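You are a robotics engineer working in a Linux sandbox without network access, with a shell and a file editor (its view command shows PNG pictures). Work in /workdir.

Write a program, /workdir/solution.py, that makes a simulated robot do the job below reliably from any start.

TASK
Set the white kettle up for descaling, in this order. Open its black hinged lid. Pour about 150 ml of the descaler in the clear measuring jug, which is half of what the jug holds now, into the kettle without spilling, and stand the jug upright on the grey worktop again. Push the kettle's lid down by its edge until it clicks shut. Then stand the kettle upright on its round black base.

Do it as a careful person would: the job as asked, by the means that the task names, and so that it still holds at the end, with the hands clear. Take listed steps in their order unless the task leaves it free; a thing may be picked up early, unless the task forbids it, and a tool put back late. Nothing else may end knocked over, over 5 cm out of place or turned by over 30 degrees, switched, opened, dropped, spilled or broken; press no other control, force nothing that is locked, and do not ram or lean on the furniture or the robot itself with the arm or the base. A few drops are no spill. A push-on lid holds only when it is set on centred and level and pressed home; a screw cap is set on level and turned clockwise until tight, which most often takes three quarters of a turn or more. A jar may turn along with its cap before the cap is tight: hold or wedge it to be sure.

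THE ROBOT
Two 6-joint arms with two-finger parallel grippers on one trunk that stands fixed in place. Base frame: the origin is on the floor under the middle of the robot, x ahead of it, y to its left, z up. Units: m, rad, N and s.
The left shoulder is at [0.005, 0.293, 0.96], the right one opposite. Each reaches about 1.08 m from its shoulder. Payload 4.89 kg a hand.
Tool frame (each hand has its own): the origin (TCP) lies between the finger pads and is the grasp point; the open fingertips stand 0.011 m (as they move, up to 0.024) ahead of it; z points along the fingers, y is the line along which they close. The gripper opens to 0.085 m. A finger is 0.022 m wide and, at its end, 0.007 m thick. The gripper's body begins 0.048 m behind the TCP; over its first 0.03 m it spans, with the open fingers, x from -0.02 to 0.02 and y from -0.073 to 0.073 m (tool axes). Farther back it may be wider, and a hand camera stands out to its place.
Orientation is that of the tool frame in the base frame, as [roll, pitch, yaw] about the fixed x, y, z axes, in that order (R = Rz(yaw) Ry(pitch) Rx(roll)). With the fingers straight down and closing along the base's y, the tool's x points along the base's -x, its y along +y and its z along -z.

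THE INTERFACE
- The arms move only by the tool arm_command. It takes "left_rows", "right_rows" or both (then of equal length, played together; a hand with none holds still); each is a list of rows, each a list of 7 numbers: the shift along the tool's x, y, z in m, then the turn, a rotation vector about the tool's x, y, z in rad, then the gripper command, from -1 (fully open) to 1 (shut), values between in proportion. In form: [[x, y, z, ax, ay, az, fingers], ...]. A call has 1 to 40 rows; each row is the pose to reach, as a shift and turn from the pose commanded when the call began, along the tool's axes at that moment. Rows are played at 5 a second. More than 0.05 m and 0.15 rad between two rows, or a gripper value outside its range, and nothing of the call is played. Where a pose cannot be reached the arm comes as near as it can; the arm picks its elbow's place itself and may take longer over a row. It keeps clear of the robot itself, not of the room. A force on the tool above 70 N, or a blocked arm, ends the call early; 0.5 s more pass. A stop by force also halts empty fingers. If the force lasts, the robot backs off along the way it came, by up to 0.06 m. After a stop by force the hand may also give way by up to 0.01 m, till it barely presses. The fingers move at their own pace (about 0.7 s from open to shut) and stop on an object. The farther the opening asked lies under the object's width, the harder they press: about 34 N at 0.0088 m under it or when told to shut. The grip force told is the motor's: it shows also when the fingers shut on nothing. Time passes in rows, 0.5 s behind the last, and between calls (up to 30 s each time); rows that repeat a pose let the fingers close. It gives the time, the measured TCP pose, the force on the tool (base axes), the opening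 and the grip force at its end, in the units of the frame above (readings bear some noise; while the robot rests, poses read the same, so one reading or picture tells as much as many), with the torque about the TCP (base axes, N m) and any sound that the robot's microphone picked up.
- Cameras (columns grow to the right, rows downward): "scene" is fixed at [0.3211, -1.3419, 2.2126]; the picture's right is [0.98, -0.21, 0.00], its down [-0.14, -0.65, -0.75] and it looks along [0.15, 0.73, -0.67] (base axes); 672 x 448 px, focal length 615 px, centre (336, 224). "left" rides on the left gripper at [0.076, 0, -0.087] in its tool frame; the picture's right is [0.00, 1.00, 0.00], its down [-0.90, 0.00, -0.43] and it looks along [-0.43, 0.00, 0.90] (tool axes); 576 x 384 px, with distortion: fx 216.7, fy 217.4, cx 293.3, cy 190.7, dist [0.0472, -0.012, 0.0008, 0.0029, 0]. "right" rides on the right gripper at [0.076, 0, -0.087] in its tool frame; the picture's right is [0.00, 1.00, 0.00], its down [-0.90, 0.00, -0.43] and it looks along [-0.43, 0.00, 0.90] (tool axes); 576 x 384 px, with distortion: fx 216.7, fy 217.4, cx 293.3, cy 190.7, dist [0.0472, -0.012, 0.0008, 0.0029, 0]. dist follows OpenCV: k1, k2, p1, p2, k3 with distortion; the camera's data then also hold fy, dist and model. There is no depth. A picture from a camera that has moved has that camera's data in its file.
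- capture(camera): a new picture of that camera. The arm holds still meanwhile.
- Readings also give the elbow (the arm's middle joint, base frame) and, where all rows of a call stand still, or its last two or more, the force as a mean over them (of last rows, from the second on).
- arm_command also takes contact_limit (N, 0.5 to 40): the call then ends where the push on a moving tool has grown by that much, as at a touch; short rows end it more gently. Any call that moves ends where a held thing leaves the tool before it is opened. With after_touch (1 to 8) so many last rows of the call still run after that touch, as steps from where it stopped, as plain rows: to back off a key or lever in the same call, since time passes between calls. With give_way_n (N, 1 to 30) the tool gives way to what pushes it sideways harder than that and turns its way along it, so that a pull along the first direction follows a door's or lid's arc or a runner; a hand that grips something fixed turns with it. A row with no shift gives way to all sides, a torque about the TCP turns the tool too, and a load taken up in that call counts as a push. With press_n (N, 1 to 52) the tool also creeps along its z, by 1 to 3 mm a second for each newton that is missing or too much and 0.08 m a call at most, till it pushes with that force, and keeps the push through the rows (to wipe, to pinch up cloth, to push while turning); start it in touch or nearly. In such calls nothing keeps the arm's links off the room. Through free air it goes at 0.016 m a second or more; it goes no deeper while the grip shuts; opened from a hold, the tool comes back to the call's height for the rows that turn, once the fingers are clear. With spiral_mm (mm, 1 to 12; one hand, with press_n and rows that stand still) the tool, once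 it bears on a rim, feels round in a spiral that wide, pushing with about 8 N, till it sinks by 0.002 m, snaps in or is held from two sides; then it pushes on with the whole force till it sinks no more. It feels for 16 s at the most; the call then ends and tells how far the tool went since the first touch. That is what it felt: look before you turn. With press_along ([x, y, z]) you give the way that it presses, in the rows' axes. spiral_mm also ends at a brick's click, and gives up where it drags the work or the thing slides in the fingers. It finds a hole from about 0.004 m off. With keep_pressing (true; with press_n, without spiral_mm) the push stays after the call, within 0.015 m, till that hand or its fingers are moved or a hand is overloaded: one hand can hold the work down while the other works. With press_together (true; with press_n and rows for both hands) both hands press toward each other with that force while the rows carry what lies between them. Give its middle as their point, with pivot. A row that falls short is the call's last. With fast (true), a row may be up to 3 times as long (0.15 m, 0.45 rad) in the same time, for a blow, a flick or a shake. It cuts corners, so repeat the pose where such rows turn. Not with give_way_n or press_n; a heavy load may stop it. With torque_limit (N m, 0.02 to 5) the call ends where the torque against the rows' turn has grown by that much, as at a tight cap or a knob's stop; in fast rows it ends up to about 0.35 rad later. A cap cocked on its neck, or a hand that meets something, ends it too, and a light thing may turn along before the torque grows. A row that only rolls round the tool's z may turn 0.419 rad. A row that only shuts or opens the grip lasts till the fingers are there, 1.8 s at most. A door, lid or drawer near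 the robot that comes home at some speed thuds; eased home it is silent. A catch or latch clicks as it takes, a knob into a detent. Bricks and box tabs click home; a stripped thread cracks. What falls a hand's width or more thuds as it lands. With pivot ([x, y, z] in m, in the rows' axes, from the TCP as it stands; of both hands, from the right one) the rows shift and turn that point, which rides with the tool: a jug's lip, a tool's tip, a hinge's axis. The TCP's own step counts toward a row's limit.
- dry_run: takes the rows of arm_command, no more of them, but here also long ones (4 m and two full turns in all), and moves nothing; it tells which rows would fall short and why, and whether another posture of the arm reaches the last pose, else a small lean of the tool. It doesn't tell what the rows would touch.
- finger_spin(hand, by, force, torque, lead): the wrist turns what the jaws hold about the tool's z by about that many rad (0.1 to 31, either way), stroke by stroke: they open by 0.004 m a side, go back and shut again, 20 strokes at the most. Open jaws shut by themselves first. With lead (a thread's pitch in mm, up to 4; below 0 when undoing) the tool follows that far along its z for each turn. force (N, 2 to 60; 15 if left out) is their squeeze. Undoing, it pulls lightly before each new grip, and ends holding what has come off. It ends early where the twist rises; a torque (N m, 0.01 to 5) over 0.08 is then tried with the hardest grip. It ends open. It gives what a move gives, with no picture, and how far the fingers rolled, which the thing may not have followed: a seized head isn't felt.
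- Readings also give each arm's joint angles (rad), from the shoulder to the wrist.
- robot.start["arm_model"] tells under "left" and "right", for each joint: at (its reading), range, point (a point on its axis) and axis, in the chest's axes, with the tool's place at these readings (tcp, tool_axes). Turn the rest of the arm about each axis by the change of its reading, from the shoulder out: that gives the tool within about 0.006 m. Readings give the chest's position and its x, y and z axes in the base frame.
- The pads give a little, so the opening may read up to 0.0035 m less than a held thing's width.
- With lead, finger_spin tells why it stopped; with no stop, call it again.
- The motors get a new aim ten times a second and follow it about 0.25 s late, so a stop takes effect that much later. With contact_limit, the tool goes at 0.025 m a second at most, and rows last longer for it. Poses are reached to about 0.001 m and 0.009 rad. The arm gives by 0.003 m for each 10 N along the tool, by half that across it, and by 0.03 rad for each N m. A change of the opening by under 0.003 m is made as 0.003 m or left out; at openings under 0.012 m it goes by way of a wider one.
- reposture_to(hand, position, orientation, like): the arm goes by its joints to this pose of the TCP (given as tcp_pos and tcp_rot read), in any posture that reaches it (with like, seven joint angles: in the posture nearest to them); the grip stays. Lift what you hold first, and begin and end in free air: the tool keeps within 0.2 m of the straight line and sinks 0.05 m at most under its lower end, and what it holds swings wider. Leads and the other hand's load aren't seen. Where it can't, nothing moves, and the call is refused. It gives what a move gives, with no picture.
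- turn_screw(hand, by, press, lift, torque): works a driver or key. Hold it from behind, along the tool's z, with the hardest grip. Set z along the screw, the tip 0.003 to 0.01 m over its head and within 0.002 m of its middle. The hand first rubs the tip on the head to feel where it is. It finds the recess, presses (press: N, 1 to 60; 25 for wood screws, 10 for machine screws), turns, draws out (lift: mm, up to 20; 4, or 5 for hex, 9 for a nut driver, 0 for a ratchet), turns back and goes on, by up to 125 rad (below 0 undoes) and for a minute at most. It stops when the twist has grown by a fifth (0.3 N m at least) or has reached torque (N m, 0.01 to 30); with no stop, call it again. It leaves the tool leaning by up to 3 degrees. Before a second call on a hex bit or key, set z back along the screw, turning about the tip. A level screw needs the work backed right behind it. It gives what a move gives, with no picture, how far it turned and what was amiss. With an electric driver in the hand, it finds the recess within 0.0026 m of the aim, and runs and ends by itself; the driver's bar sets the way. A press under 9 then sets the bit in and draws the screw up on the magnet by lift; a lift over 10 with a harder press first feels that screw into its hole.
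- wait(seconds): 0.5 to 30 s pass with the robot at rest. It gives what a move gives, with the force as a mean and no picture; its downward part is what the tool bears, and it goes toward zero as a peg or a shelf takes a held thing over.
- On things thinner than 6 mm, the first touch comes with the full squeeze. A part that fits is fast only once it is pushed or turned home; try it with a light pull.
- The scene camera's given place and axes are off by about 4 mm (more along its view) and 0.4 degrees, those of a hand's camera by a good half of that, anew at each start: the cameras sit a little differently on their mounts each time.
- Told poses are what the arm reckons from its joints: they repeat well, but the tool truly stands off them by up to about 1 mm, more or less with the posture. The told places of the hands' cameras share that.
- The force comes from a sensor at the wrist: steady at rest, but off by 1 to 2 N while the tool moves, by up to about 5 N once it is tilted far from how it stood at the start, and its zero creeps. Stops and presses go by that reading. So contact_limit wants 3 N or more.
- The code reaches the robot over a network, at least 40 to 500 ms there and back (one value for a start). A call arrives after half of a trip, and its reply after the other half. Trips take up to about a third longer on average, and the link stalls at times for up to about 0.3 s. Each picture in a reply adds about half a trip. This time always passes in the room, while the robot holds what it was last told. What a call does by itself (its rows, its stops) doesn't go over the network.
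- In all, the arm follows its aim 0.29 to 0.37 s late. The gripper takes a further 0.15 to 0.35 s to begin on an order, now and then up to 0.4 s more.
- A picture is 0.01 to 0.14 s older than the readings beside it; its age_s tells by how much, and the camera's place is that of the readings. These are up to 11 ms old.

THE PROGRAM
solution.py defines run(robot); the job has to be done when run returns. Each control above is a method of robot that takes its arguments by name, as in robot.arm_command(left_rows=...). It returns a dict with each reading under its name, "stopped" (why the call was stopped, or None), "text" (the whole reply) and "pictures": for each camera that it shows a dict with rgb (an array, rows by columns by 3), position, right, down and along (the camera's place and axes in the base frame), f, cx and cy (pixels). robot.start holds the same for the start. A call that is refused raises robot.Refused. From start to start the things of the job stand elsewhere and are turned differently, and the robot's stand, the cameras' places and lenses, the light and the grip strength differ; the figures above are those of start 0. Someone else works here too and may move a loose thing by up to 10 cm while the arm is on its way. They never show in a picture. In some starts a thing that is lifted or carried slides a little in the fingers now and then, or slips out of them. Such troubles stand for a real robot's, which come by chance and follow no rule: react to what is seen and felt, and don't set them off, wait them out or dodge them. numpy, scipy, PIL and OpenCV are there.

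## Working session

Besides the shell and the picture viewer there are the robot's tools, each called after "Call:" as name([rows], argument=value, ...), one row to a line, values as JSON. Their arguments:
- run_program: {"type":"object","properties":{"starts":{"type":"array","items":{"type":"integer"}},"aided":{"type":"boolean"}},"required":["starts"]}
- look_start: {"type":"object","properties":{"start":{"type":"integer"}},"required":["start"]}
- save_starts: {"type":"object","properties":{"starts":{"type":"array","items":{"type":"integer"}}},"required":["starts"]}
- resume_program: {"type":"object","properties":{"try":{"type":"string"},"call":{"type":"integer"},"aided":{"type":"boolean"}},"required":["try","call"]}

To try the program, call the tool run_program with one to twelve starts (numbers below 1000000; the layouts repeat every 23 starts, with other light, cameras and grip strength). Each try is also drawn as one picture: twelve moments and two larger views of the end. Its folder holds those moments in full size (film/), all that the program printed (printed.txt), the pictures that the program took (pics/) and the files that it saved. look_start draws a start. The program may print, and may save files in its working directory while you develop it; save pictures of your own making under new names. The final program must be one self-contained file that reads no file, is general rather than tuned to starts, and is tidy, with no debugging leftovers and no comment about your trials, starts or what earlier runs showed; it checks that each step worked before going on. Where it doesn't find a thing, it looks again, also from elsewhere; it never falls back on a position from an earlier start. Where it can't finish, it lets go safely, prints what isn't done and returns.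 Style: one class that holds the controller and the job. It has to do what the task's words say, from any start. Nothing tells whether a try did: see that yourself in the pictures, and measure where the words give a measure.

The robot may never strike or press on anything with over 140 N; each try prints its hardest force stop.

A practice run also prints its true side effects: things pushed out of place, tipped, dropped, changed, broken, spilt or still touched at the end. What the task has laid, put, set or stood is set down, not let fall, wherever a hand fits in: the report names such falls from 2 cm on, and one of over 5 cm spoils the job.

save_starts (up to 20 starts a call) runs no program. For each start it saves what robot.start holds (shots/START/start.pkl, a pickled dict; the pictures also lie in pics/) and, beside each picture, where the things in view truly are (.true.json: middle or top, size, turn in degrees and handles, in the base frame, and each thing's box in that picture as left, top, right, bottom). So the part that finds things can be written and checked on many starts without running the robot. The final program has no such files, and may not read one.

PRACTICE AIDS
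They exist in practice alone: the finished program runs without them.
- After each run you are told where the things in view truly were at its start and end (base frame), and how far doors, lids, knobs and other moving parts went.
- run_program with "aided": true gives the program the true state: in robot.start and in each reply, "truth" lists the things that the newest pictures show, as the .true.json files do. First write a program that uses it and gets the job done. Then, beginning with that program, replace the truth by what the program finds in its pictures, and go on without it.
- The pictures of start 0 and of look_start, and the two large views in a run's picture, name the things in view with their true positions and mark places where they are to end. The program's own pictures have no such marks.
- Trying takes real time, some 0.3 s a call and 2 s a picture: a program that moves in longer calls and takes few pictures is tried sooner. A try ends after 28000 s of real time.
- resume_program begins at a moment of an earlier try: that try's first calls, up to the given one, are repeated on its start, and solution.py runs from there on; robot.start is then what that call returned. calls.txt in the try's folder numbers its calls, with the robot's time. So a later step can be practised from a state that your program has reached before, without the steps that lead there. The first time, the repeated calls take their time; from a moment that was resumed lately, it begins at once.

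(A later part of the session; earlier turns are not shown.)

```bash
cd /workdir; cat src/a_head* src/b_arm* src/c_motion*
```

```text
"""Set the kettle up for descaling: open its lid, pour in descaler, shut the lid, stand it on its base.

Poses are 4 x 4 matrices in the base frame. A thing's own frame has its origin under its axis,
z up and x toward its handle.
"""
import contextlib
import itertools

import cv2
import numpy as np
from scipy.interpolate import PchipInterpolator
from scipy.ndimage import map_coordinates, maximum_filter
from scipy.sparse.csgraph import dijkstra
from scipy.spatial.distance import cdist
from scipy.spatial.transform import Rotation

X, Y, Z = np.eye(3)
DEG = np.pi / 180
HANDS = ("right", "left")
SIDE = {"left": 1, "right": -1}
OTHER = {"left": "right", "right": "left"}
FULL_GAP = 0.0853
UPPER_ARM, FOREARM, WRIST_OFFSET, WRIST_LINK, HAND_LENGTH = 0.425, 0.392, 0.134, 0.1, 0.242
CAMERA = np.array([0.076, 0.0, -0.087])

WORKTOP_Z = 0.91
WORKTOP_DEPTH, WORKTOP_WIDTH = 0.609, 0.576
HINGE = np.array([0.0585, 0.0, 0.199])
KNOB = np.array([-0.016, 0.0, 0.2235])
LID_OPEN = 82 * DEG
KETTLE_GRIP = np.array([0.1215, 0.0, 0.11])
JUG_LIP = np.array([-0.072, 0.0, 0.145])
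JUG_GRIP = np.array([0.075, 0.0, 0.105])
JUG_FLOOR, JUG_INSIDE, JUG_FLARE, JUG_WEIR = 0.004, 0.0475, 0.069, 0.065
MEASURE = 150.0
AMOUNTS = np.arange(40.0, 450.0, 2.0)
BASE_SEAT = 0.017
KETTLE_LIFT, KETTLE_HOVER = 0.045, 0.031
GATE = 165 * DEG
JAW_ROLL = 26 * DEG
KETTLE_SLANT = 20 * DEG

FOUND = {"worktop": 0.3, "kettle": 0.28, "jug": 0.36, "base": 0.48}
STILL_THERE = {"kettle": 0.14, "jug": 0.24, "base": 0.16}
CHANCE = {"sharp": 0.1, "wide": 0.25}
STANDING_SPREAD = 5, 5, 1, 0.1, 0.1, 4
OVERLAP_SPREAD = {"kettle": (6, 6, 3, 2.5, 2.5, 4), "base": (12, 12, 1, 0.1, 0.1, 4)}
HELD_SPREAD = {"jug": (1.5, 3, 10, 2, 1.2, 2), "kettle": (4, 4, 8, 3, 6, 4)}

inv = np.linalg.inv
Trouble = RuntimeError


def unit(v):
    return v / np.linalg.norm(v, axis=-1, keepdims=True)


def dot(a, b):
    return np.sum(a * b, axis=-1)


def wrap(angle):
    return (angle + np.pi) % (2 * np.pi) - np.pi


def heading(angle):
    return np.stack([np.cos(angle), np.sin(angle), np.zeros_like(angle)], -1)


def pose(position, rotation=np.eye(3)):
    result = np.eye(4)
    result[:3, :3], result[:3, 3] = rotation, position
    return result


def frame(position, z, x):
    """The pose whose z axis is z and whose x axis lies as near to x as it can."""
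    z = unit(z)
    x = unit(x - z * (x @ z))
    return pose(position, np.stack([x, np.cross(z, x), z], 1))


def turn(axis, angle, about=np.zeros(3)):
    rotation = Rotation.from_rotvec(axis * angle).as_matrix()
    return pose(about - rotation @ about, rotation)


def standing(x, y, yaw, height=0.0):
    return pose([x, y, WORKTOP_Z + height]) @ turn(Z, yaw)


def yaw_of(place):
    return np.arctan2(place[1, 0], place[0, 0])


def tilt_of(place):
    return np.arccos(np.clip(place[2, 2], -1, 1))


def moved(place, points):
    return points @ np.swapaxes(place[..., :3, :3], -1, -2) + place[..., None, :3, 3]


def apart(a, b):
    """Distance and angle between two poses."""
    return np.linalg.norm(a[:3, 3] - b[:3, 3]), Rotation.from_matrix(a[:3, :3].T @ b[:3, :3]).magnitude()


def halfway(a, b):
    return pose((a[:3, 3] + b[:3, 3]) / 2, Rotation.from_matrix([a[:3, :3], b[:3, :3]]).mean().as_matrix())


def through(places, step=0.03, angle=0.12):
    """Poses along straight lines through the given ones, at most step and angle apart."""
    result = [places[0]]
    for a, b in zip(places, places[1:]):
        spin = Rotation.from_matrix(a[:3, :3].T @ b[:3, :3]).as_rotvec()
        shift = b[:3, 3] - a[:3, 3]
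        count = max(1, int(np.ceil(max(np.linalg.norm(shift) / step, np.linalg.norm(spin) / angle))))
        shares = np.arange(1, count + 1)[:, None] / count
        for share, rotation in zip(shares, Rotation.from_rotvec(shares * spin).as_matrix()):
            result.append(pose(a[:3, 3] + share * shift, a[:3, :3] @ rotation))
    return np.array(result)


def ring(radius, height, count, start=0.0, stop=2 * np.pi):
    angles = start + (stop - start) * (np.arange(count) + 0.5) / count
    return heading(angles) * radius + height * Z


def stroke(points, normal, half=(1e-4, 1e-4), sides=(0,), dark=False, facing=False, taper=0.0, weight=1.0):
    """Samples of a bar along a flat curve, a row each, whose edges show in a picture.

    half: its half widths in the curve's plane and along the normal. sides: 1 and -1 for both edges,
    0 for the outer one. dark: it is darker than what lies behind. facing: it shows only on the side
    turned to the eye. taper: by what share it widens per metre.
    """
    middles, tangents = (points[1:] + points[:-1]) / 2, unit(np.diff(points, axis=0))
    rows = np.hstack([middles, tangents, np.cross(tangents, normal), normal + 0 * middles])
    extras = [np.broadcast_arrays(*half, side, dark, facing, taper, weight, rows[:, 0])[:-1] for side in sides]
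    return np.vstack([np.column_stack([rows, *extra]) for extra in extras])


def loop(radius, height, count, spout=(0, 0)):
    """A closed level curve round z; spout gives what its radius gains, at steps of 10 degrees from -x."""
    angles = np.linspace(-np.pi, np.pi, count + 1)
    gain = np.interp(np.pi - np.abs(angles), np.arange(len(spout)) * 10 * DEG, spout)
    return heading(angles) * (radius + gain)[:, None] + height * Z


def bend(corners, count):
    """A smooth curve in the xz plane through these (x, z)."""
    lengths = np.append(0, np.cumsum(np.linalg.norm(np.diff(corners, axis=0), axis=1)))
    return np.insert(PchipInterpolator(lengths, corners)(np.linspace(0, lengths[-1], count + 1)), 1, 0, axis=1)


def wall(radius, flare, low, high, count):
    """The two edges of an upright cone."""
    heights = np.linspace(low, high, count + 1)
    radii = radius + flare * (heights[1:] + heights[:-1]) / 2
    return stroke(np.outer(heights, Z), Y, (radii, radii), (1, -1), taper=flare / radii)


def lid_outline(angle):
    swing, edge = turn(Y, angle, HINGE), np.maximum(loop(0.052, 0.198, 36), [-0.039, -1, -1])
    return np.vstack([stroke(moved(swing, edge), swing[:3, 2], (0.006, 0.0038), dark=True),
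                      stroke(moved(swing, loop(0.0075, 0.221, 10) - 0.016 * X), swing[:3, 2], (0.004, 0.004), weight=0.5)])


BACK = pose(-0.075 * Z)
JUG_LIFT = pose(0.11 * Z)
TURNS = np.array([turn(Z, yaw * DEG) for yaw in range(0, 360, 6)])

FINGERS = np.vstack([stroke(np.linspace((x, sign * y1, z1), (x, sign * y2, z2), 6) / 1000, X, sides=(1,))
                     for sign in (1, -1) for x, y1, z1, y2, z2 in [
                         (11.7, 72.9, -51.6, 74.2, -40), (11.7, 72.7, -35.8, 68.8, -34.2), (5.2, 68.5, -31.8, 62.7, -29.6),
                         (4.2, 58.3, -19.8, 58.2, 1.8), (-12.8, 43.6, 9.2, 43.7, -23.9), (17.7, 29.9, -48.4, 20.6, -59.3),
                         (18.2, 12.9, -53, 7.6, -53.1), (9.2, 49.5, 9.7, 44.9, 9.7)]])
WORKTOP_EDGES = [stroke(np.linspace(start, end, 38), Z, sides=(1,), dark=True)
                 for start, end in [(0.5 * Y, 0 * Y), (0 * X, 0.45 * X)]]
SPOUT = 0.0244, 0.0164, 0.0055, 0.0026, 0.0016, 0
LID = {angle: lid_outline(angle) for angle in (0.0, LID_OPEN)}
ROUND_PARTS = {
    "kettle": np.vstack([wall(0.078, -0.104, 0.012, 0.18, 14),
                         stroke(loop(0.079, 0.0115, 40), Z, (0.0027, 0.005), (1, -1), dark=True, facing=True, weight=0.7)]),
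    "jug": np.vstack([wall(0.05, 0.069, 0.004, 0.13, 14), stroke(loop(0.0486, 0.0028, 36), Z, (0.002, 0.002), facing=True)]),
    "base": stroke(loop(0.0858, 0.012, 48), Z, (0.0052, 0.0128), dark=True)}
RIMS = {
    "kettle": np.vstack([stroke(loop(0.0556, 0.1947, 48, SPOUT), Z, dark=True),
                         stroke(loop(0.058, 0.1955, 48, SPOUT), Z, (0.0024, 0.0024), weight=0.5)]),
    "jug": stroke(loop(0.059, 0.145, 48, (0.0115, 0.0088, 0.0022, 0.0005, 0)), Z, (0.001, 0.0006), (1, -1), weight=0.5)}
HANDLES = {
    "kettle": np.vstack([
        stroke(bend([(0.066, 0.178), (0.096, 0.179), (0.1174, 0.159), (0.12, 0.121), (0.1227, 0.071), (0.111, 0.048),
                     (0.082, 0.04)], 22), Y, (0.011, 0.011), (1, -1), dark=True),
        stroke(np.outer(np.linspace(0.104, 0.126, 4), heading(-61.4 * DEG)) + 0.0214 * Z, Z, (0.013, 0.005), (1, -1), dark=True)]),
    "jug": stroke(bend([(0.062, 0.135), (0.079, 0.136), (0.091, 0.129), (0.0954, 0.12), (0.0925, 0.037)], 16),
                  Y, (0.006, 0.0098), (1, -1))}


class KettleJob:
    """The two-arm controller and the job that it does."""

    def __init__(self, robot):
        self.robot = robot
        self.readings = dict(robot.start)
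        self.aim = {hand: self.tool(hand) for hand in HANDS}
        self.fingers = {hand: -1.0 for hand in HANDS}
        self.heard = ""
        self.corner = None
        self.place = {}
        self.lid = 0.0
        self.load = {}
        self.reserved = {}
        self.parked = {}
        for hand in HANDS:
            _, centres, radii = self.arm_balls(hand, self.inverse(hand, self.rest_pose(hand)[None]), FULL_GAP)
            self.parked[hand] = centres[0], radii
        self.mount = {hand: self.find_mount(hand, robot.start["pictures"][hand]) for hand in HANDS}
        self.full = None
        self.left = 2 * MEASURE
        self.poured = False

    # ---- Arm geometry ----

    @staticmethod
    def inverse(hand, tools):
        """Joint angles (elbow up, hand under the wrist) for tool poses; NaN where out of reach."""
        side = SIDE[hand]
        along, across = tools[:, :3, 2], tools[:, :3, 0]
        wrist = tools[:, :3, 3] - HAND_LENGTH * along - [0.06, side * 0.42, 0.96]
        with np.errstate(invalid="ignore", divide="ignore"):
            swing = np.arctan2(wrist[:, 1], wrist[:, 0]) + side * np.arcsin(WRIST_OFFSET / np.hypot(*wrist[:, :2].T))
            out = heading(swing)
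            inward = -side * np.cross(Z, out)
            yaw = np.arccos(np.clip(dot(inward, along), -1, 1))
            normal = (inward * np.cos(yaw)[:, None] - along) / np.sin(yaw)[:, None]
            pitch = np.arctan2(dot(normal, out), normal[:, 2])
            link = out * np.cos(pitch)[:, None] - np.sin(pitch)[:, None] * Z
            reach, rise = dot(wrist - WRIST_LINK * link, out), (wrist - WRIST_LINK * link)[:, 2]
            elbow = np.arccos((reach ** 2 + rise ** 2 - UPPER_ARM ** 2 - FOREARM ** 2) / (2 * UPPER_ARM * FOREARM))
            lift = np.arctan2(reach, rise) - np.arctan2(FOREARM * np.sin(elbow), UPPER_ARM + FOREARM * np.cos(elbow))
            bend = wrap(lift + elbow - pitch - 1.8) + 1.8
            roll = np.arctan2(side * dot(np.cross(link, across), along), -dot(link, across))
        return np.stack([-side * swing, lift, elbow, bend, yaw, roll], 1)

    @staticmethod
    def forward(hand, joints):
        """Tool poses, and the centres and radii of balls that cover the arm, for joint angles."""
        side = SIDE[hand]
        _, lift, elbow, bend, yaw, roll = joints.T[:, :, None]
        out = heading(-side * joints[:, 0])
        inward = -side * np.cross(Z, out)
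        root = np.array([0.06, side * 0.42, 0.96]) + 0 * out
        middle = root + UPPER_ARM * (out * np.sin(lift) + Z * np.cos(lift))
        first = middle + FOREARM * (out * np.sin(lift + elbow) + Z * np.cos(lift + elbow))
        pitch = lift + elbow - bend
        link, normal = out * np.cos(pitch) - Z * np.sin(pitch), out * np.sin(pitch) + Z * np.cos(pitch)
        second = first + WRIST_OFFSET * inward
        wrist = second + WRIST_LINK * link
        along = inward * np.cos(yaw) - normal * np.sin(yaw)
        across = side * np.cross(along, link) * np.sin(roll) - link * np.cos(roll)
        tools = np.tile(np.eye(4), (len(joints), 1, 1))
        tools[:, :3] = np.stack([across, np.cross(along, across), along, wrist + HAND_LENGTH * along], 2)
        balls = [(root + (middle - root) * k / 5 + 0.138 * inward, 0.068) for k in range(6)] + [(middle, 0.068)]
        balls += [(middle + (first - middle) * k / 7, 0.05) for k in range(1, 8)]
        balls += [(centre, 0.052) for centre in (first + 0.06 * inward, second - 0.02 * link, second + 0.04 * link,
                                                 wrist - 0.02 * along, wrist + 0.03 * along, wrist + 0.075 * along)]
        return tools, np.stack([centre for centre, _ in balls], 1), np.array([radius for _, radius in balls])

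    @staticmethod
    def hand_balls(gap):
        """Balls (x, y, z, radius) that cover the gripper and its camera; the first six are the fingers'."""
        fingers = [(0, gap / 2 + 0.005, 0.007, 0.012), (0, gap / 2 + 0.008, -0.012, 0.013),
                   (0, gap / 2 + 0.017, -0.035, 0.019), (0, 0.05, -0.075, 0.025), (0.08, 0.018, -0.102, 0.028)]
        pairs = [(x, sign * y, z, radius) for x, y, z, radius in fingers for sign in (1, -1)]
        return np.array(pairs + [(0, 0, -0.088, 0.04), (0, 0, -0.125, 0.042), (0.05, 0, -0.13, 0.025),
                                 (-0.045, 0, -0.13, 0.02)])

    # ---- Clearance ----

    def columns(self, name):
        """Upright cylinders (x, y, radius, bottom, top) that cover a standing thing."""
        parts = {
            "kettle": [(0, 0, 0.078, 0, 0.07), (0, 0, 0.072, 0.07, 0.13), (0, 0, 0.066, 0.13, 0.209),
                       (-0.016, 0, 0.012, 0.2, 0.228), (-0.063, 0, 0.02, 0.16, 0.2), (0.121, 0, 0.015, 0.035, 0.19),
                       (0.097, 0, 0.015, 0.035, 0.192), (0.075, 0, 0.015, 0.035, 0.192), (0.05, -0.092, 0.02, 0, 0.032)],
            "jug": [(0, 0, 0.061, 0, 0.146), (-0.054, 0, 0.019, 0.11, 0.146), (0.072, 0, 0.014, 0.12, 0.144),
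                    (0.091, 0, 0.014, 0.035, 0.144)],
            "base": [(0, 0, 0.09, 0, 0.023)]}[name]
        if name == "kettle" and self.lid > 0.5:
            parts += [(0.052, 0.018 * k, 0.016, 0.2, 0.303 - 0.003 * k * k) for k in range(-3, 4)]
            parts += [(0.068, 0, 0.014, 0.26, 0.29)]
        parts, place = np.array(parts), self.place[name]
        centres = moved(place, parts[:, :3] * [1, 1, 0])
        return np.column_stack([centres[:, :2], parts[:, 2], parts[:, 3:] + place[2, 3]])

    @staticmethod
    def hull(name):
        """Points on the outside of a thing, in its own frame."""
        if name == "jug":
            return np.vstack([ring(0.05 + 0.069 * z, z, 14) for z in (0, 0.05, 0.1, 0.145)]
                             + [JUG_LIP, (0.102, 0, 0.035), (0.102, 0, 0.09), (0.102, 0, 0.14)])
        return np.vstack([ring(0.078 - 0.092 * z, z, 16) for z in (0, 0.06, 0.13, 0.2)]
                         + [(-0.081, 0, 0.196), (0.048, -0.124, 0.02), (0.079, -0.107, 0.02)]
                         + [(0.137, y, z) for y in (-0.012, 0.012) for z in (0.05, 0.11, 0.17)])

    def room_distance(self, points, worktop=True):
        """Distance of points from the furniture and what stands about, placed from the worktop's near right corner."""
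        if self.corner is None or "kettle" not in self.place:
            return np.minimum(np.maximum(points[..., 2] - 1.17, 0.25 - points[..., 0]), 0.74 - points[..., 0])
        x, y = self.corner
        back = max(x + WORKTOP_DEPTH, self.place["base"][0, 3] + 0.108 if "base" in self.place else 0)
< truncated lines 314-315 >
...2, 1.25), (-1, -0.15, 0, 0.1, 0.15, 1.0), (-1, -0.05, 0, 0, 0.05, 1.4)]
        boxes = np.array(boxes + [(0.22, -2, 0, 2, 2, WORKTOP_Z)] * worktop)
        outside = np.maximum(boxes[:, :3] - points[..., None, :], points[..., None, :] - boxes[:, 3:])
        distance = (np.linalg.norm(np.maximum(outside, 0), axis=-1) + np.minimum(outside.max(-1), 0)).min(-1)
        clutter = np.array([(x + 0.385, y + 0.486, 0.08, 0, 0.98), (x + 0.553, y + 0.53, 0.04, 0, 1.14),
                            (back, y + 0.325, 0.035, 1.02, 1.12)])
        return np.minimum(distance, self.column_distance(points, clutter))

    @staticmethod
    def column_distance(points, columns):
        x, y, z = (points[..., k, None] for k in range(3))
        wide = np.hypot(x - columns[:, 0], y - columns[:, 1]) - columns[:, 2]
        high = np.maximum(columns[:, 3] - z, z - columns[:, 4])
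        return (np.hypot(np.maximum(wide, 0), np.maximum(high, 0)) + np.minimum(np.maximum(wide, high), 0)).min(-1)

    def arm_balls(self, hand, joints, gap):
        """Tool poses, and the centres and radii of the balls of the arm followed by those of its hand."""
        tools, centres, radii = self.forward(hand, joints)
        balls = self.hand_balls(gap)
        return tools, np.concatenate([centres, moved(tools, balls[:, :3])], 1), np.append(radii, balls[:, 3])

    @contextlib.contextmanager
    def supposing(self, lid=None, **places):
        """Lets plans be tried with the lid or things placed otherwise."""
        kept = self.place, self.lid
        self.place, self.lid = {**self.place, **places}, self.lid if lid is None else lid
        yield
        self.place, self.lid = kept

    def clearance(self, hand, joints, gap=FULL_GAP, near=None, load=None, alone=False):
        """The least room around an arm at each of these sets of joint angles.

        The gripper and its load may come close to the thing named by near. With alone, the other
        arm is taken to be parked.
        """
        tools, centres, radii = self.arm_balls(hand, joints, gap)
        room = [self.room_distance(centres[:, 4:]) - radii[4:]]
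        carried = {name for name, _ in self.load.values()} | {load[0] if load else None}
        points = moved(tools @ load[1], self.hull(load[0])) if load else None
        for name in set(self.place) - carried:
            free = self.column_distance(centres, self.columns(name)) - radii
            room.append(free[:, :20] if name == near else free)
            if load and name != near:
                room.append(self.column_distance(points, self.columns(name)))
        if load:
            room.append(self.room_distance(points, worktop=False))
        spread = np.linalg.norm(centres[:, 20:, None] - centres[:, None, :13], axis=-1)
        room.append(spread - radii[20:, None] - radii[:13])
        fold = 2.56 + 0.3 * np.sin(joints[:, 5] - 1) ** 2  # the yaw at which the gripper meets its own wrist
        room.append(0.2 * (fold - joints[:, 4]))
        others, sizes = self.parked[OTHER[hand]] if alone else self.occupied(OTHER[hand])
        room.append(cdist(centres.reshape(-1, 3), others).reshape(len(centres), len(radii), -1) - radii[:, None] - sizes - 0.01)
        return np.min([free.reshape(len(joints), -1).min(1) for free in room], 0)

    def occupied(self, hand):
        """Balls that cover an arm and its load as it stands, and wherever it is about to go."""
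        tools, centres, radii = self.arm_balls(hand, np.vstack([self.joints(hand), *self.reserved.get(hand, ())]), FULL_GAP)
        if hand in self.load:
            name, grip = self.load[hand]
            points = moved(tools @ grip, self.hull(name)[::2])
            centres, radii = np.concatenate([centres, points], 1), np.append(radii, np.full(points.shape[1], 0.02))
        return centres.reshape(-1, 3), np.tile(radii, len(tools))

    @staticmethod
    def slack(joints):
        """How far (rad) a run of joint angles keeps from the joints' ends and from awkward postures."""
        if not np.isfinite(joints).all() or np.abs(np.diff(joints, axis=0)).max(initial=0) > 0.6:
            return -1.0
        low, high = np.array([[-1.6, -1.3, 0.25, -1.0, 0.2, -2.9], [1.6, 1.8, 2.7, 4.6, 2.72, 2.9]])
        return min((joints - low).min(), (high - joints).min())

    def ease(self, hand, poses, alone=True, **options):
        """A score from 0 to 2 for the room and reach along these tool poses; -1 where they can't be made."""
        joints = self.inverse(hand, np.asarray(poses))
        slack = self.slack(joints)
        room = self.clearance(hand, joints, alone=alone, **options).min() if slack >= 0 else 0
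        return -1.0 if room < 0.004 else 2 * min(room / 0.025, slack / 0.25, 1)

    # ---- Motion ----

    def note(self, reply):
        self.readings.update(reply)
        self.heard += "".join(line for line in reply["text"].splitlines() if line.startswith("heard"))
        return reply

    def tool(self, hand):
        rotation = Rotation.from_euler("xyz", self.readings[hand + "_tcp_rot"]).as_matrix()
        return pose(self.readings[hand + "_tcp_pos"], rotation)

    def joints(self, hand):
        return np.delete(self.readings[hand + "_joint angles"], 2)

    def gap(self, hand):
        return self.readings[hand + "_finger_gap"]

    def force(self, hand):
        return np.array(self.readings[hand + "_contact_force"])

    def follow(self, hand, poses, step=0.04, angle=0.13, touch=None):
        """Moves the tool through poses, by less than half a turn in a call.

        With touch (N) it ends at a contact; the result tells whether it did.
        """
        path = through([self.aim[hand], *poses], step, angle)[1:]
        rows_per_call = min(40, int(3 / angle))
        for part in np.array_split(path, int(np.ceil(len(path) / rows_per_call))):
            steps = inv(self.aim[hand]) @ part
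            rows = np.column_stack([steps[:, :3, 3], Rotation.from_matrix(steps[:, :3, :3]).as_rotvec(),
                                    np.full(len(part), self.fingers[hand])])
            limit = {"contact_limit": touch} if touch else {}
            stopped = self.note(self.robot.arm_command(**{hand + "_rows": rows.tolist()}, **limit))["stopped"]
            if touch and stopped and "as much as was asked" in stopped:
                line = through([self.aim[hand], *part], 0.0005)
                self.aim[hand] = line[np.linalg.norm(line[:, :3, 3] - self.tool(hand)[:3, 3], axis=1).argmin()]
                return True
            distance, twist = apart(part[-1], self.tool(hand))
            self.aim[hand] = part[-1]
            if stopped or distance > 0.015 or twist > 0.15:
                self.aim[hand] = self.tool(hand)
                if stopped and "left the tool" in stopped:
                    self.load.pop(hand, None)
                raise Trouble(f"the {hand} arm didn't get there: {stopped or 'it fell short'}")
        return False

    def set_gap(self, gap, hand):
        """Sets the opening that the next rows ask for."""
        self.fingers[hand] = float(np.clip(1 - 2 * gap / FULL_GAP, -1, 1))

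    def jaws(self, hand, gap):
        self.set_gap(gap, hand)
        self.follow(hand, [self.aim[hand]])

    def pause(self, seconds):
        self.note(self.robot.wait(seconds=seconds))

    def route(self, hand, goal):
        """Tool poses on a free way to the goal, in legs that are straight in the joints; None if there is none."""
        ends = np.array([self.aim[hand], goal])
        stops = self.inverse(hand, np.vstack([ends, pose(0.1 * Z) @ ends, ends @ BACK, self.rest_pose(hand)[None]]))
        if not np.isfinite(stops[:2]).all():
            return None
        scatter = np.random.default_rng(0).normal(size=(30, *stops.shape)) * np.linspace(0.1, 0.5, 30)[:, None, None]
        stops = np.vstack([stops, *(stops + scatter)])
        stops = np.array([stop for k, stop in enumerate(stops) if k < 2 or self.slack(stop[None]) > 0.03])
        tight = self.clearance(hand, stops[:2]) - 0.004

        def free(joints):
            return self.clearance(hand, joints) >= np.minimum((tight + 0.02 * cdist(joints, stops[:2])).min(1), 0.025)

        stops = stops[free(stops)]
        costs = cdist(stops, stops) + 0.3
        for _ in range(400):
            onward = dijkstra(costs, indices=1, return_predecessors=True)[1]
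            here, legs = 0, []
            while onward[here] >= 0:
                ahead = onward[here]
                tools = self.forward(hand, np.linspace(stops[here], stops[ahead], 9))[0]
                distance, twist = np.sum([apart(*pair) for pair in zip(tools, tools[1:])], 0)
                legs.append(np.linspace(stops[here], stops[ahead], 2 + int(max(distance / 0.04, twist / 0.13)))[1:])
                if not free(legs[-1]).all():
                    costs[here, ahead] = costs[ahead, here] = np.inf
                    break
                here = ahead
            if here == 1 or not legs:
                return self.forward(hand, np.vstack(legs))[0] if legs else None
        return None

    def is_at(self, hand, place):
        distance, twist = apart(self.tool(hand), place)
        return distance < 0.002 and twist < 0.01

    def retake_aim(self, hand):
        """After a stop the commanded pose is known only roughly; in free air the measured one tells it."""
        if not self.is_at(hand, self.aim[hand]):
            self.aim[hand] = self.tool(hand)

    def travel(self, hand, goal, gap=FULL_GAP, ask_way=True):
        """Takes an empty hand to the goal; the other arm makes way where it has to and is free to."""
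        if hand in self.load:
            raise Trouble(f"the {hand} hand isn't empty")
        self.set_gap(gap, hand)
        self.retake_aim(hand)
        if not self.is_at(hand, goal):
            poses = self.route(hand, goal)
            if poses is None and ask_way and not self.load:
                self.travel(OTHER[hand], self.rest_pose(OTHER[hand]), ask_way=False)
                poses = self.route(hand, goal)
            if poses is None:
                raise Trouble(f"no free way for the {hand} arm")
            self.follow(hand, poses, 0.049, 0.148)
            self.retake_aim(hand)

    @staticmethod
    def rest_pose(hand):
        return frame(np.array([0.32, SIDE[hand] * 0.58, 1.32]), -Z, -X)

    def park(self, hand):
        self.travel(hand, self.rest_pose(hand))

    @staticmethod
    def viewpoint(target, bearing, elevation, distance, roll):
        """The tool pose whose camera looks at the target from there, keeping it clear of the fingers."""
        sight = -(heading(bearing) * np.cos(elevation) + Z * np.sin(elevation))
        up = turn(sight, roll)[:3, :3] @ (Z * np.cos(elevation) - heading(bearing) * np.sin(elevation))
        return frame(target - distance * sight, sight, up) @ turn(Y, 13 * DEG) @ pose(-CAMERA)

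    def viewpoints(self, hands, target, bearings, elevations, distances, sights=()):
        """Hands and tool poses for a picture of the target, the best first; earlier choices and a free sight count for more."""
        options = []
        for hand in hands:
            busy = OTHER[hand] in self.load
            balls = self.occupied(OTHER[hand]) if busy else None
            choices = itertools.product(enumerate(bearings), enumerate(elevations), enumerate(distances))
            for (i, bearing), (j, elevation), (k, distance) in choices:
                tools = np.array([self.viewpoint(target, bearing, elevation * DEG, distance, roll)
                                  for roll in np.arange(6) * 60 * DEG])
                cost = 0.5 * i / len(bearings) + 0.2 * j + 0.2 * k + 0.5 * hands.index(hand)
                if len(sights):
                    cost += 3 * (1 - self.in_sight(moved(tools[0], CAMERA[None])[0], sights, balls).mean())
                for tool, joints in zip(tools, self.inverse(hand, tools)):
                    ease = self.ease(hand, [tool], alone=not busy, gap=FULL_GAP) if self.slack(joints[None]) > 0.05 else 0
                    if ease > 1:
                        options.append((cost - ease + 0.05 * np.abs(joints - self.joints(hand)).max(), hand, tool))
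        return [option[1:] for option in sorted(options, key=lambda option: option[0])]

    def go_to_view(self, choices):
        """Takes a hand to the first of the viewpoints that it gets to, and gives that hand."""
        for hand, tool in choices[:12]:
            if OTHER[hand] not in self.load:
                self.park(OTHER[hand])
            try:
                self.travel(hand, tool)
                return hand
            except Trouble:
                if self.readings["stopped"]:
                    raise
        return None

    def behind_kettle(self, eye, points):
        """Which points the kettle's body and lid hide from the eye, all in the kettle's frame."""
        rays = points - eye + 1e-9
        bottom, top = -eye[..., 2] / rays[..., 2], (0.194 - eye[..., 2]) / rays[..., 2]
        low, high = np.maximum(np.minimum(bottom, top), 0), np.minimum(np.maximum(bottom, top), 1)
        nearest = -dot(rays[..., :2], eye[..., :2]) / dot(rays[..., :2], rays[..., :2])
        hidden = False
        for share in low, np.clip(nearest, low, high):
            x, y, z = np.moveaxis(eye + rays * share[..., None], -1, 0)
            hidden = hidden | (np.hypot(x, y) < 0.073 - 0.098 * z)
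        lid = turn(Y, self.lid, HINGE) @ pose(HINGE * Z)
        share = (lid[:3, 3] - eye) @ lid[:3, 2] / (rays @ lid[:3, 2])
        x, y, _ = np.moveaxis((eye + rays * share[..., None] - lid[:3, 3]) @ lid[:3, :3], -1, 0)
        return (hidden & (low < high)) | ((np.hypot(x, y) < 0.053) & (x > -0.038) & (0 < share) & (share < 1))

    def in_sight(self, eye, points, balls=None):
        """Which points are not hidden from the eye by the kettle's body or by these balls."""
        local = moved(inv(self.where("kettle")), np.vstack([eye, points]))
        free = ~self.behind_kettle(local[0], local[1:])
        if balls is not None:
            rays, centres = points - eye, balls[0] - eye
            shares = np.clip(rays @ centres.T / dot(rays, rays)[:, None], 0, 1)
            free &= (np.linalg.norm(shares[..., None] * rays[:, None] - centres, axis=-1) > balls[1]).all(1)
        return free

    def where(self, name):
        """A thing's pose, standing or in a hand; None where it isn't known."""
        for hand, (held, grip) in self.load.items():
            if held == name:
                return self.aim[hand] @ grip
        return self.place.get(name)

    def look(self, *wishes):
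        """A view from the best of the viewpoints."""
        hand = self.go_to_view(self.viewpoints(*wishes))
        if hand is None:
            raise Trouble("no way to a viewpoint")
        return self.snap(hand)

    @staticmethod
    def need(plan, purpose):
        if plan[0] < 0:
            raise Trouble("no way to " + purpose)
        return plan[1]
```

```bash
cd /workdir; cat src/d_plan*
```

```text
    # ---- Plans: each gives a score, below zero where there is no way, and the choices that earn it ----

    @staticmethod
    def best(options):
        """The (score, choice) with the highest score."""
        return max(options, key=lambda option: option[0], default=(-1.0, None))

    @staticmethod
    def less(score, cost):
        return score if score < 0 else max(score - cost, 0.0)

    def knob_poses(self, grip):
        """Poses to come in on the lid's knob, to swing it open about the hinge, and to draw back."""
        swing = np.array([self.place["kettle"] @ turn(Y, angle, HINGE) @ grip for angle in np.linspace(0, LID_OPEN - DEG, 24)])
        return through([swing[0] @ BACK, swing[0]], 0.015), swing, through([swing[-1], swing[-1] @ BACK], 0.015)

    def plan_opening(self):
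        """The hand and its grip on the knob."""
        options = []
        for bearing, lean in [(0, 20), (0, 35), (45, 35), (-45, 35), (80, 35), (-80, 35)]:
            cost = abs(bearing) / 150 + (lean - 20) / 50
            for hand, flip in itertools.product(HANDS, (-1, 1)):
                slant = turn(Z, bearing * DEG, KNOB) @ turn(Y, -lean * DEG, KNOB)
                grip = pose(0.002 * Z) @ slant @ frame(KNOB + (0.0075 + lean / 6000) * Z, -Z, flip * X)
                ease = self.ease(hand, np.vstack(self.knob_poses(grip)), gap=0.06, near="kettle")
                options.append((self.less(ease, cost), (hand, grip)))
            if self.best(options)[0] >= 2 - cost:
                break
        return self.best(options)

    def push_poses(self, flip, lean):
        """Poses to come behind the open lid's edge, either side of the knob, to follow the edge down and to press it."""
        def at(angle):
            edge = HINGE + turn(Y, angle)[:3, :3] @ [-0.094, 0, 0.005]
            tool = turn(Y, -15 * DEG + (lean + 15 * DEG) * angle / LID_OPEN) @ frame(np.zeros(3), -Z, flip * X)
            return self.place["kettle"] @ pose(edge + 0.011 * flip * tool[:3, 0] - 0.02 * tool[:3, 2]) @ tool
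        arc = np.array([at(angle) for angle in np.linspace(LID_OPEN, 7 * DEG, 20)])
        behind = pose(0.022 * self.place["kettle"][:3, 0]) @ arc[0]
        home = pose(at(-5 * DEG)[:3, 3], arc[-1][:3, :3])
        return through([pose(0.04 * Z) @ behind, behind, arc[0]], 0.015), arc, through([arc[-1], home], 0.004)

    def plan_shutting(self):
        """The hand, its flip and its lean behind the lid."""
        return self.best((self.less(self.ease(hand, np.vstack(self.push_poses(flip, lean * DEG)), gap=0.04, near="kettle"),
                                    abs(lean - 10) / 100), (hand, flip, lean * DEG))
                         for hand, flip, lean in itertools.product(HANDS, (-1, 1), (10, -15)))

    def pouring(self, side, tilt):
        """The jug's pose at a tilt, pouring into the kettle from the given compass side, clear of the open lid."""
        kettle = self.place["kettle"]
        reach = np.interp(tilt / DEG, [0, 45], [0.125, 0.015])
        height = np.interp(tilt / DEG, [45, 68], [0.257, 0.232])
        x, y = kettle[:2, 3] - kettle[:2, 0] * np.interp(abs(wrap(side - yaw_of(kettle))) / DEG, [90, 140], [0.033, 0])
        return standing(x, y, side) @ pose([reach, 0, height]) @ turn(Y, -tilt) @ pose(-JUG_LIP)

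    def round_kettle(self, start, goal, bulge, extra_turn):
        """Upright poses of a carried thing from start to goal, on a curve round the kettle."""
        centre = self.place["kettle"][:3, 3] * [1, 1, 0]
        a, b, share = start[:3, 3] - centre, goal[:3, 3] - centre, np.linspace(0, 1, 17)
        bearing = np.arctan2(a[1], a[0])
        bearings = bearing + share * wrap(np.arctan2(b[1], b[0]) - bearing)
        radii = np.hypot(*a[:2]) * (1 - share) + np.hypot(*b[:2]) * share + bulge * np.sin(np.pi * share)
        points = centre + heading(bearings) * radii[:, None] + np.outer(a[2] * (1 - share) + b[2] * share, Z)
        yaws = yaw_of(start) + share * (wrap(yaw_of(goal) - yaw_of(start)) + extra_turn)
        return np.array([pose(point) @ turn(Z, yaw) for point, yaw in zip(points, yaws)])

    def plan_jug_carry(self, hand, grip, start, goal, alone=True):
        """The jug's poses between two places in the air."""
        long_way = -2 * np.pi * np.sign(wrap(yaw_of(goal) - yaw_of(start)))
        options = []
        for extra_turn, bulge in itertools.product((0, long_way), (0, 0.05, 0.1)):
            path = self.round_kettle(start, goal, bulge, extra_turn)
            ease = self.ease(hand, path @ grip, alone, gap=0.05, load=("jug", inv(grip)))
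            options.append((self.less(ease, bulge + 0.05 * abs(extra_turn)), path))
            if ease > 1.8:
                break
        return self.best(options)

    def plan_pouring_side(self, hand, grip, start):
        """The side of the kettle from which the jug, now in the air at start, is poured."""
        spout, options, found = yaw_of(self.place["kettle"]) + np.pi, [], (-1.0, None)
        for side in spout + np.arange(-90, 91, 15) * DEG:
            poses = [self.pouring(side, tilt) @ grip for tilt in np.linspace(0, 74 * DEG, 12)]
            ease = self.ease(hand, poses, gap=0.05, near="kettle", load=("jug", inv(grip)))
            cost = 0.5 * np.linalg.norm(self.pouring(side, 0)[:2, 3] - start[:2, 3]) + 0.15 * (side - spout) ** 2
            options.append((self.less(ease, cost), ease, cost, side))
        for hope, ease, cost, side in sorted(options, reverse=True):
            if hope > found[0]:
                carry, _ = self.plan_jug_carry(hand, grip, start, self.pouring(side, 0))
                found = self.best([found, (self.less(min(ease, carry), cost), side)])
        return found

    def plan_pouring(self):
        """The hand and its grip on the jug: one finger inside the back wall, the other outside the handle."""
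        jug, options = self.place["jug"], []
        for hand, flip in itertools.product(HANDS, (1, -1)):
            grip = frame(JUG_GRIP, -Z - 0.06 * X, flip * Y)
            ease = self.ease(hand, through([jug @ grip, JUG_LIFT @ jug @ grip]), gap=0.07, near="jug")
            if ease > self.best(options)[0]:
                options.append((min(ease, self.plan_pouring_side(hand, grip, JUG_LIFT @ jug)[0]), (hand, grip)))
        return self.best(options)

    def plan_return(self, hand):
        """The held jug's poses on the way to a free place at or near the one it came from, and that place."""
        grip, now, home, (x, y) = inv(self.load[hand][1]), self.where("jug"), self.place["jug"], self.corner
        if apart(now, home)[0] < 0.04:
            return 2.0, (np.array([now] * 17), standing(*now[:2, 3], yaw_of(now)))
        start = standing(*now[:2, 3], yaw_of(now), JUG_LIFT[2, 3])
        shifts = [np.zeros(3)] + [length * heading(bearing * DEG) for length in (0.04, 0.08, 0.14) for bearing in range(0, 360, 45)]
        options = []
        for cost, shift, spin in sorted((8 * np.linalg.norm(shift) + 0.3 * abs(spin), tuple(shift), spin)
                                        for shift in shifts for spin in np.arange(-3, 4) * 50 * DEG):
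            goal = standing(*(home[:2, 3] + shift[:2]), yaw_of(home) + spin)
            if self.best(options)[0] > 1.2 - cost:
                break
            if any(shift) and not (goal[0, 3] > x + 0.085 and y + 0.08 < goal[1, 3] < y + WORKTOP_WIDTH - 0.075):
                continue
            ease = self.ease(hand, through([goal @ grip, JUG_LIFT @ goal @ grip]), False, gap=0.07, load=self.load[hand])
            if ease >= 0:
                carry, path = self.plan_jug_carry(hand, grip, start, JUG_LIFT @ goal, alone=False)
                options.append((self.less(min(ease, carry), cost), (path, goal)))
        return self.best(options)

    def kettle_stops(self, start, spin, bearing):
        """Poses of the kettle low over the worktop: at start, before the base at a bearing, and on to above its middle."""
        base, yaw = self.place["base"][:3, 3], yaw_of(start)
        reach = min(0.19, np.linalg.norm((start[:3, 3] - base)[:2]))
        stops = [(start[:3, 3], 0, KETTLE_LIFT)]
        stops += [(base + share * reach * heading(bearing), turned * spin, height) for share, turned, height in
                  [(1, 0.7, KETTLE_LIFT), (0.4, 1, KETTLE_LIFT), (0, 1, KETTLE_LIFT), (0, 1, KETTLE_HOVER)]]
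        return [standing(*point[:2], yaw + turned, height) for point, turned, height in stops]

    def plan_kettle_way(self, hand, grip, start):
        """The turn with which the kettle in this grip is carried to its base, and the bearing from which it comes in.

        It best comes in facing the wall, so that a cord in its way is brushed to the back.
        """
        x, y = start[:2, 3] - self.place["base"][:2, 3]
        ways = [(0.15 * abs(spin) + cost, spin, bearing) for spin in np.arange(-160, 161, 20) * DEG
                for cost, bearing in [(0, GATE), (0.6, np.arctan2(y, x))]]
        found = -1.0, None
        for cost, *way in sorted(ways):
            if 2 - cost > found[0]:
                stops = self.kettle_stops(start, *way)
                ease = self.ease(hand, through(stops, 0.04, 0.25) @ grip, gap=0.045, near="base", load=("kettle", inv(grip)))
                if ease - cost > found[0]:
                    seated = standing(*stops[-1][:2, 3], yaw_of(stops[-1]), BASE_SEAT)
                    with self.supposing(kettle=seated):
                        leave = self.ease(hand, through([seated @ grip, seated @ grip @ BACK]), gap=0.052, near="kettle")
                    found = self.best([found, (self.less(min(ease, leave), cost), way)])
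        return found

    def plan_carrying(self):
        """The hand and its grip on the kettle: jaws rolled across the handle's bar, so that their edges take the weight."""
        kettle, options = self.place["kettle"], []
        for hand, way, flip in itertools.product(HANDS, (1, -1), (1, -1)):
            level = frame(np.zeros(3), way * Y, flip * (Z * np.cos(JAW_ROLL) + X * np.sin(JAW_ROLL)))
            grip = pose(KETTLE_GRIP) @ turn(X, -way * KETTLE_SLANT) @ level @ pose(0.002 * Z)
            ease = self.ease(hand, through([kettle @ grip @ BACK, kettle @ grip]), gap=0.052, near="kettle")
            if ease > self.best(options)[0]:
                options.append((min(ease, self.plan_kettle_way(hand, grip, kettle)[0]), (hand, grip)))
        return self.best(options)

    def plan_sliding(self, path):
        """The hand and its grip on the handle's top with which the kettle is slid along these poses."""
        options = []
        for hand, flip in itertools.product(HANDS, (1,) if self.lid else (1, -1)):
            bar = np.array([0.098, 0, 0.185])
            grip = turn(Y, 30 * DEG if self.lid else 0, bar) @ frame(bar, -Z, flip * X)
            ease = self.ease(hand, path @ grip, gap=0.05, near="base", load=("kettle", inv(grip)))
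            for end in path[0], path[-1]:
                with self.supposing(kettle=end):
                    ease = ease if ease < 0 else min(ease, self.ease(hand, [end @ grip @ BACK], gap=0.05, near="kettle"))
            options.append((ease, (hand, grip)))
        return self.best(options)

    def plan_shift(self, steps):
        """Poses along which to slide the kettle so that the steps, given as (plan, lid angle), or else the first ones, become easy."""
        kettle, (x, y) = self.place["kettle"], self.corner

        def rate(place, bar):
            score = 2.0
            for plan, lid in steps:
                with self.supposing(kettle=place, lid=lid):
                    score = min(score, plan()[0])
                if score < bar:
                    return -1.0
            return score

        found = rate(kettle, 0), None
        shifts = [np.zeros(3)] + [length * heading(bearing * DEG) for length in (0.05, 0.1, 0.15) for bearing in range(0, 360, 60)]
        moves = [(0.2 + 0.12 * abs(spin) + 3 * np.linalg.norm(shift), spin, tuple(shift))
                 for spin in np.arange(-180, 181, 20) * DEG for shift in shifts]
        for cost, spin, shift in sorted(moves)[1:]:
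            goal = kettle[:3, 3] + shift
            if found[0] > 0.9 or found[0] > 2 - cost:
                break
            if any(shift) and not (goal[0] > x + 0.093 and goal[1] > y + 0.085 and np.linalg.norm(goal - self.place["base"][:3, 3]) > 0.23):
                continue
            path = np.array([pose(share * np.array(shift)) @ kettle @ turn(Z, share * spin) for share in np.linspace(0, 1, 13)])
            slide = self.plan_sliding(path)[0]
            if slide >= 0:
                found = self.best([found, (self.less(min(slide + 1, rate(path[-1], found[0] + cost if found[0] >= 0 else 0)), cost), path)])
        return found if found[0] >= 0 or len(steps) == 1 else self.plan_shift(steps[:-1])
```

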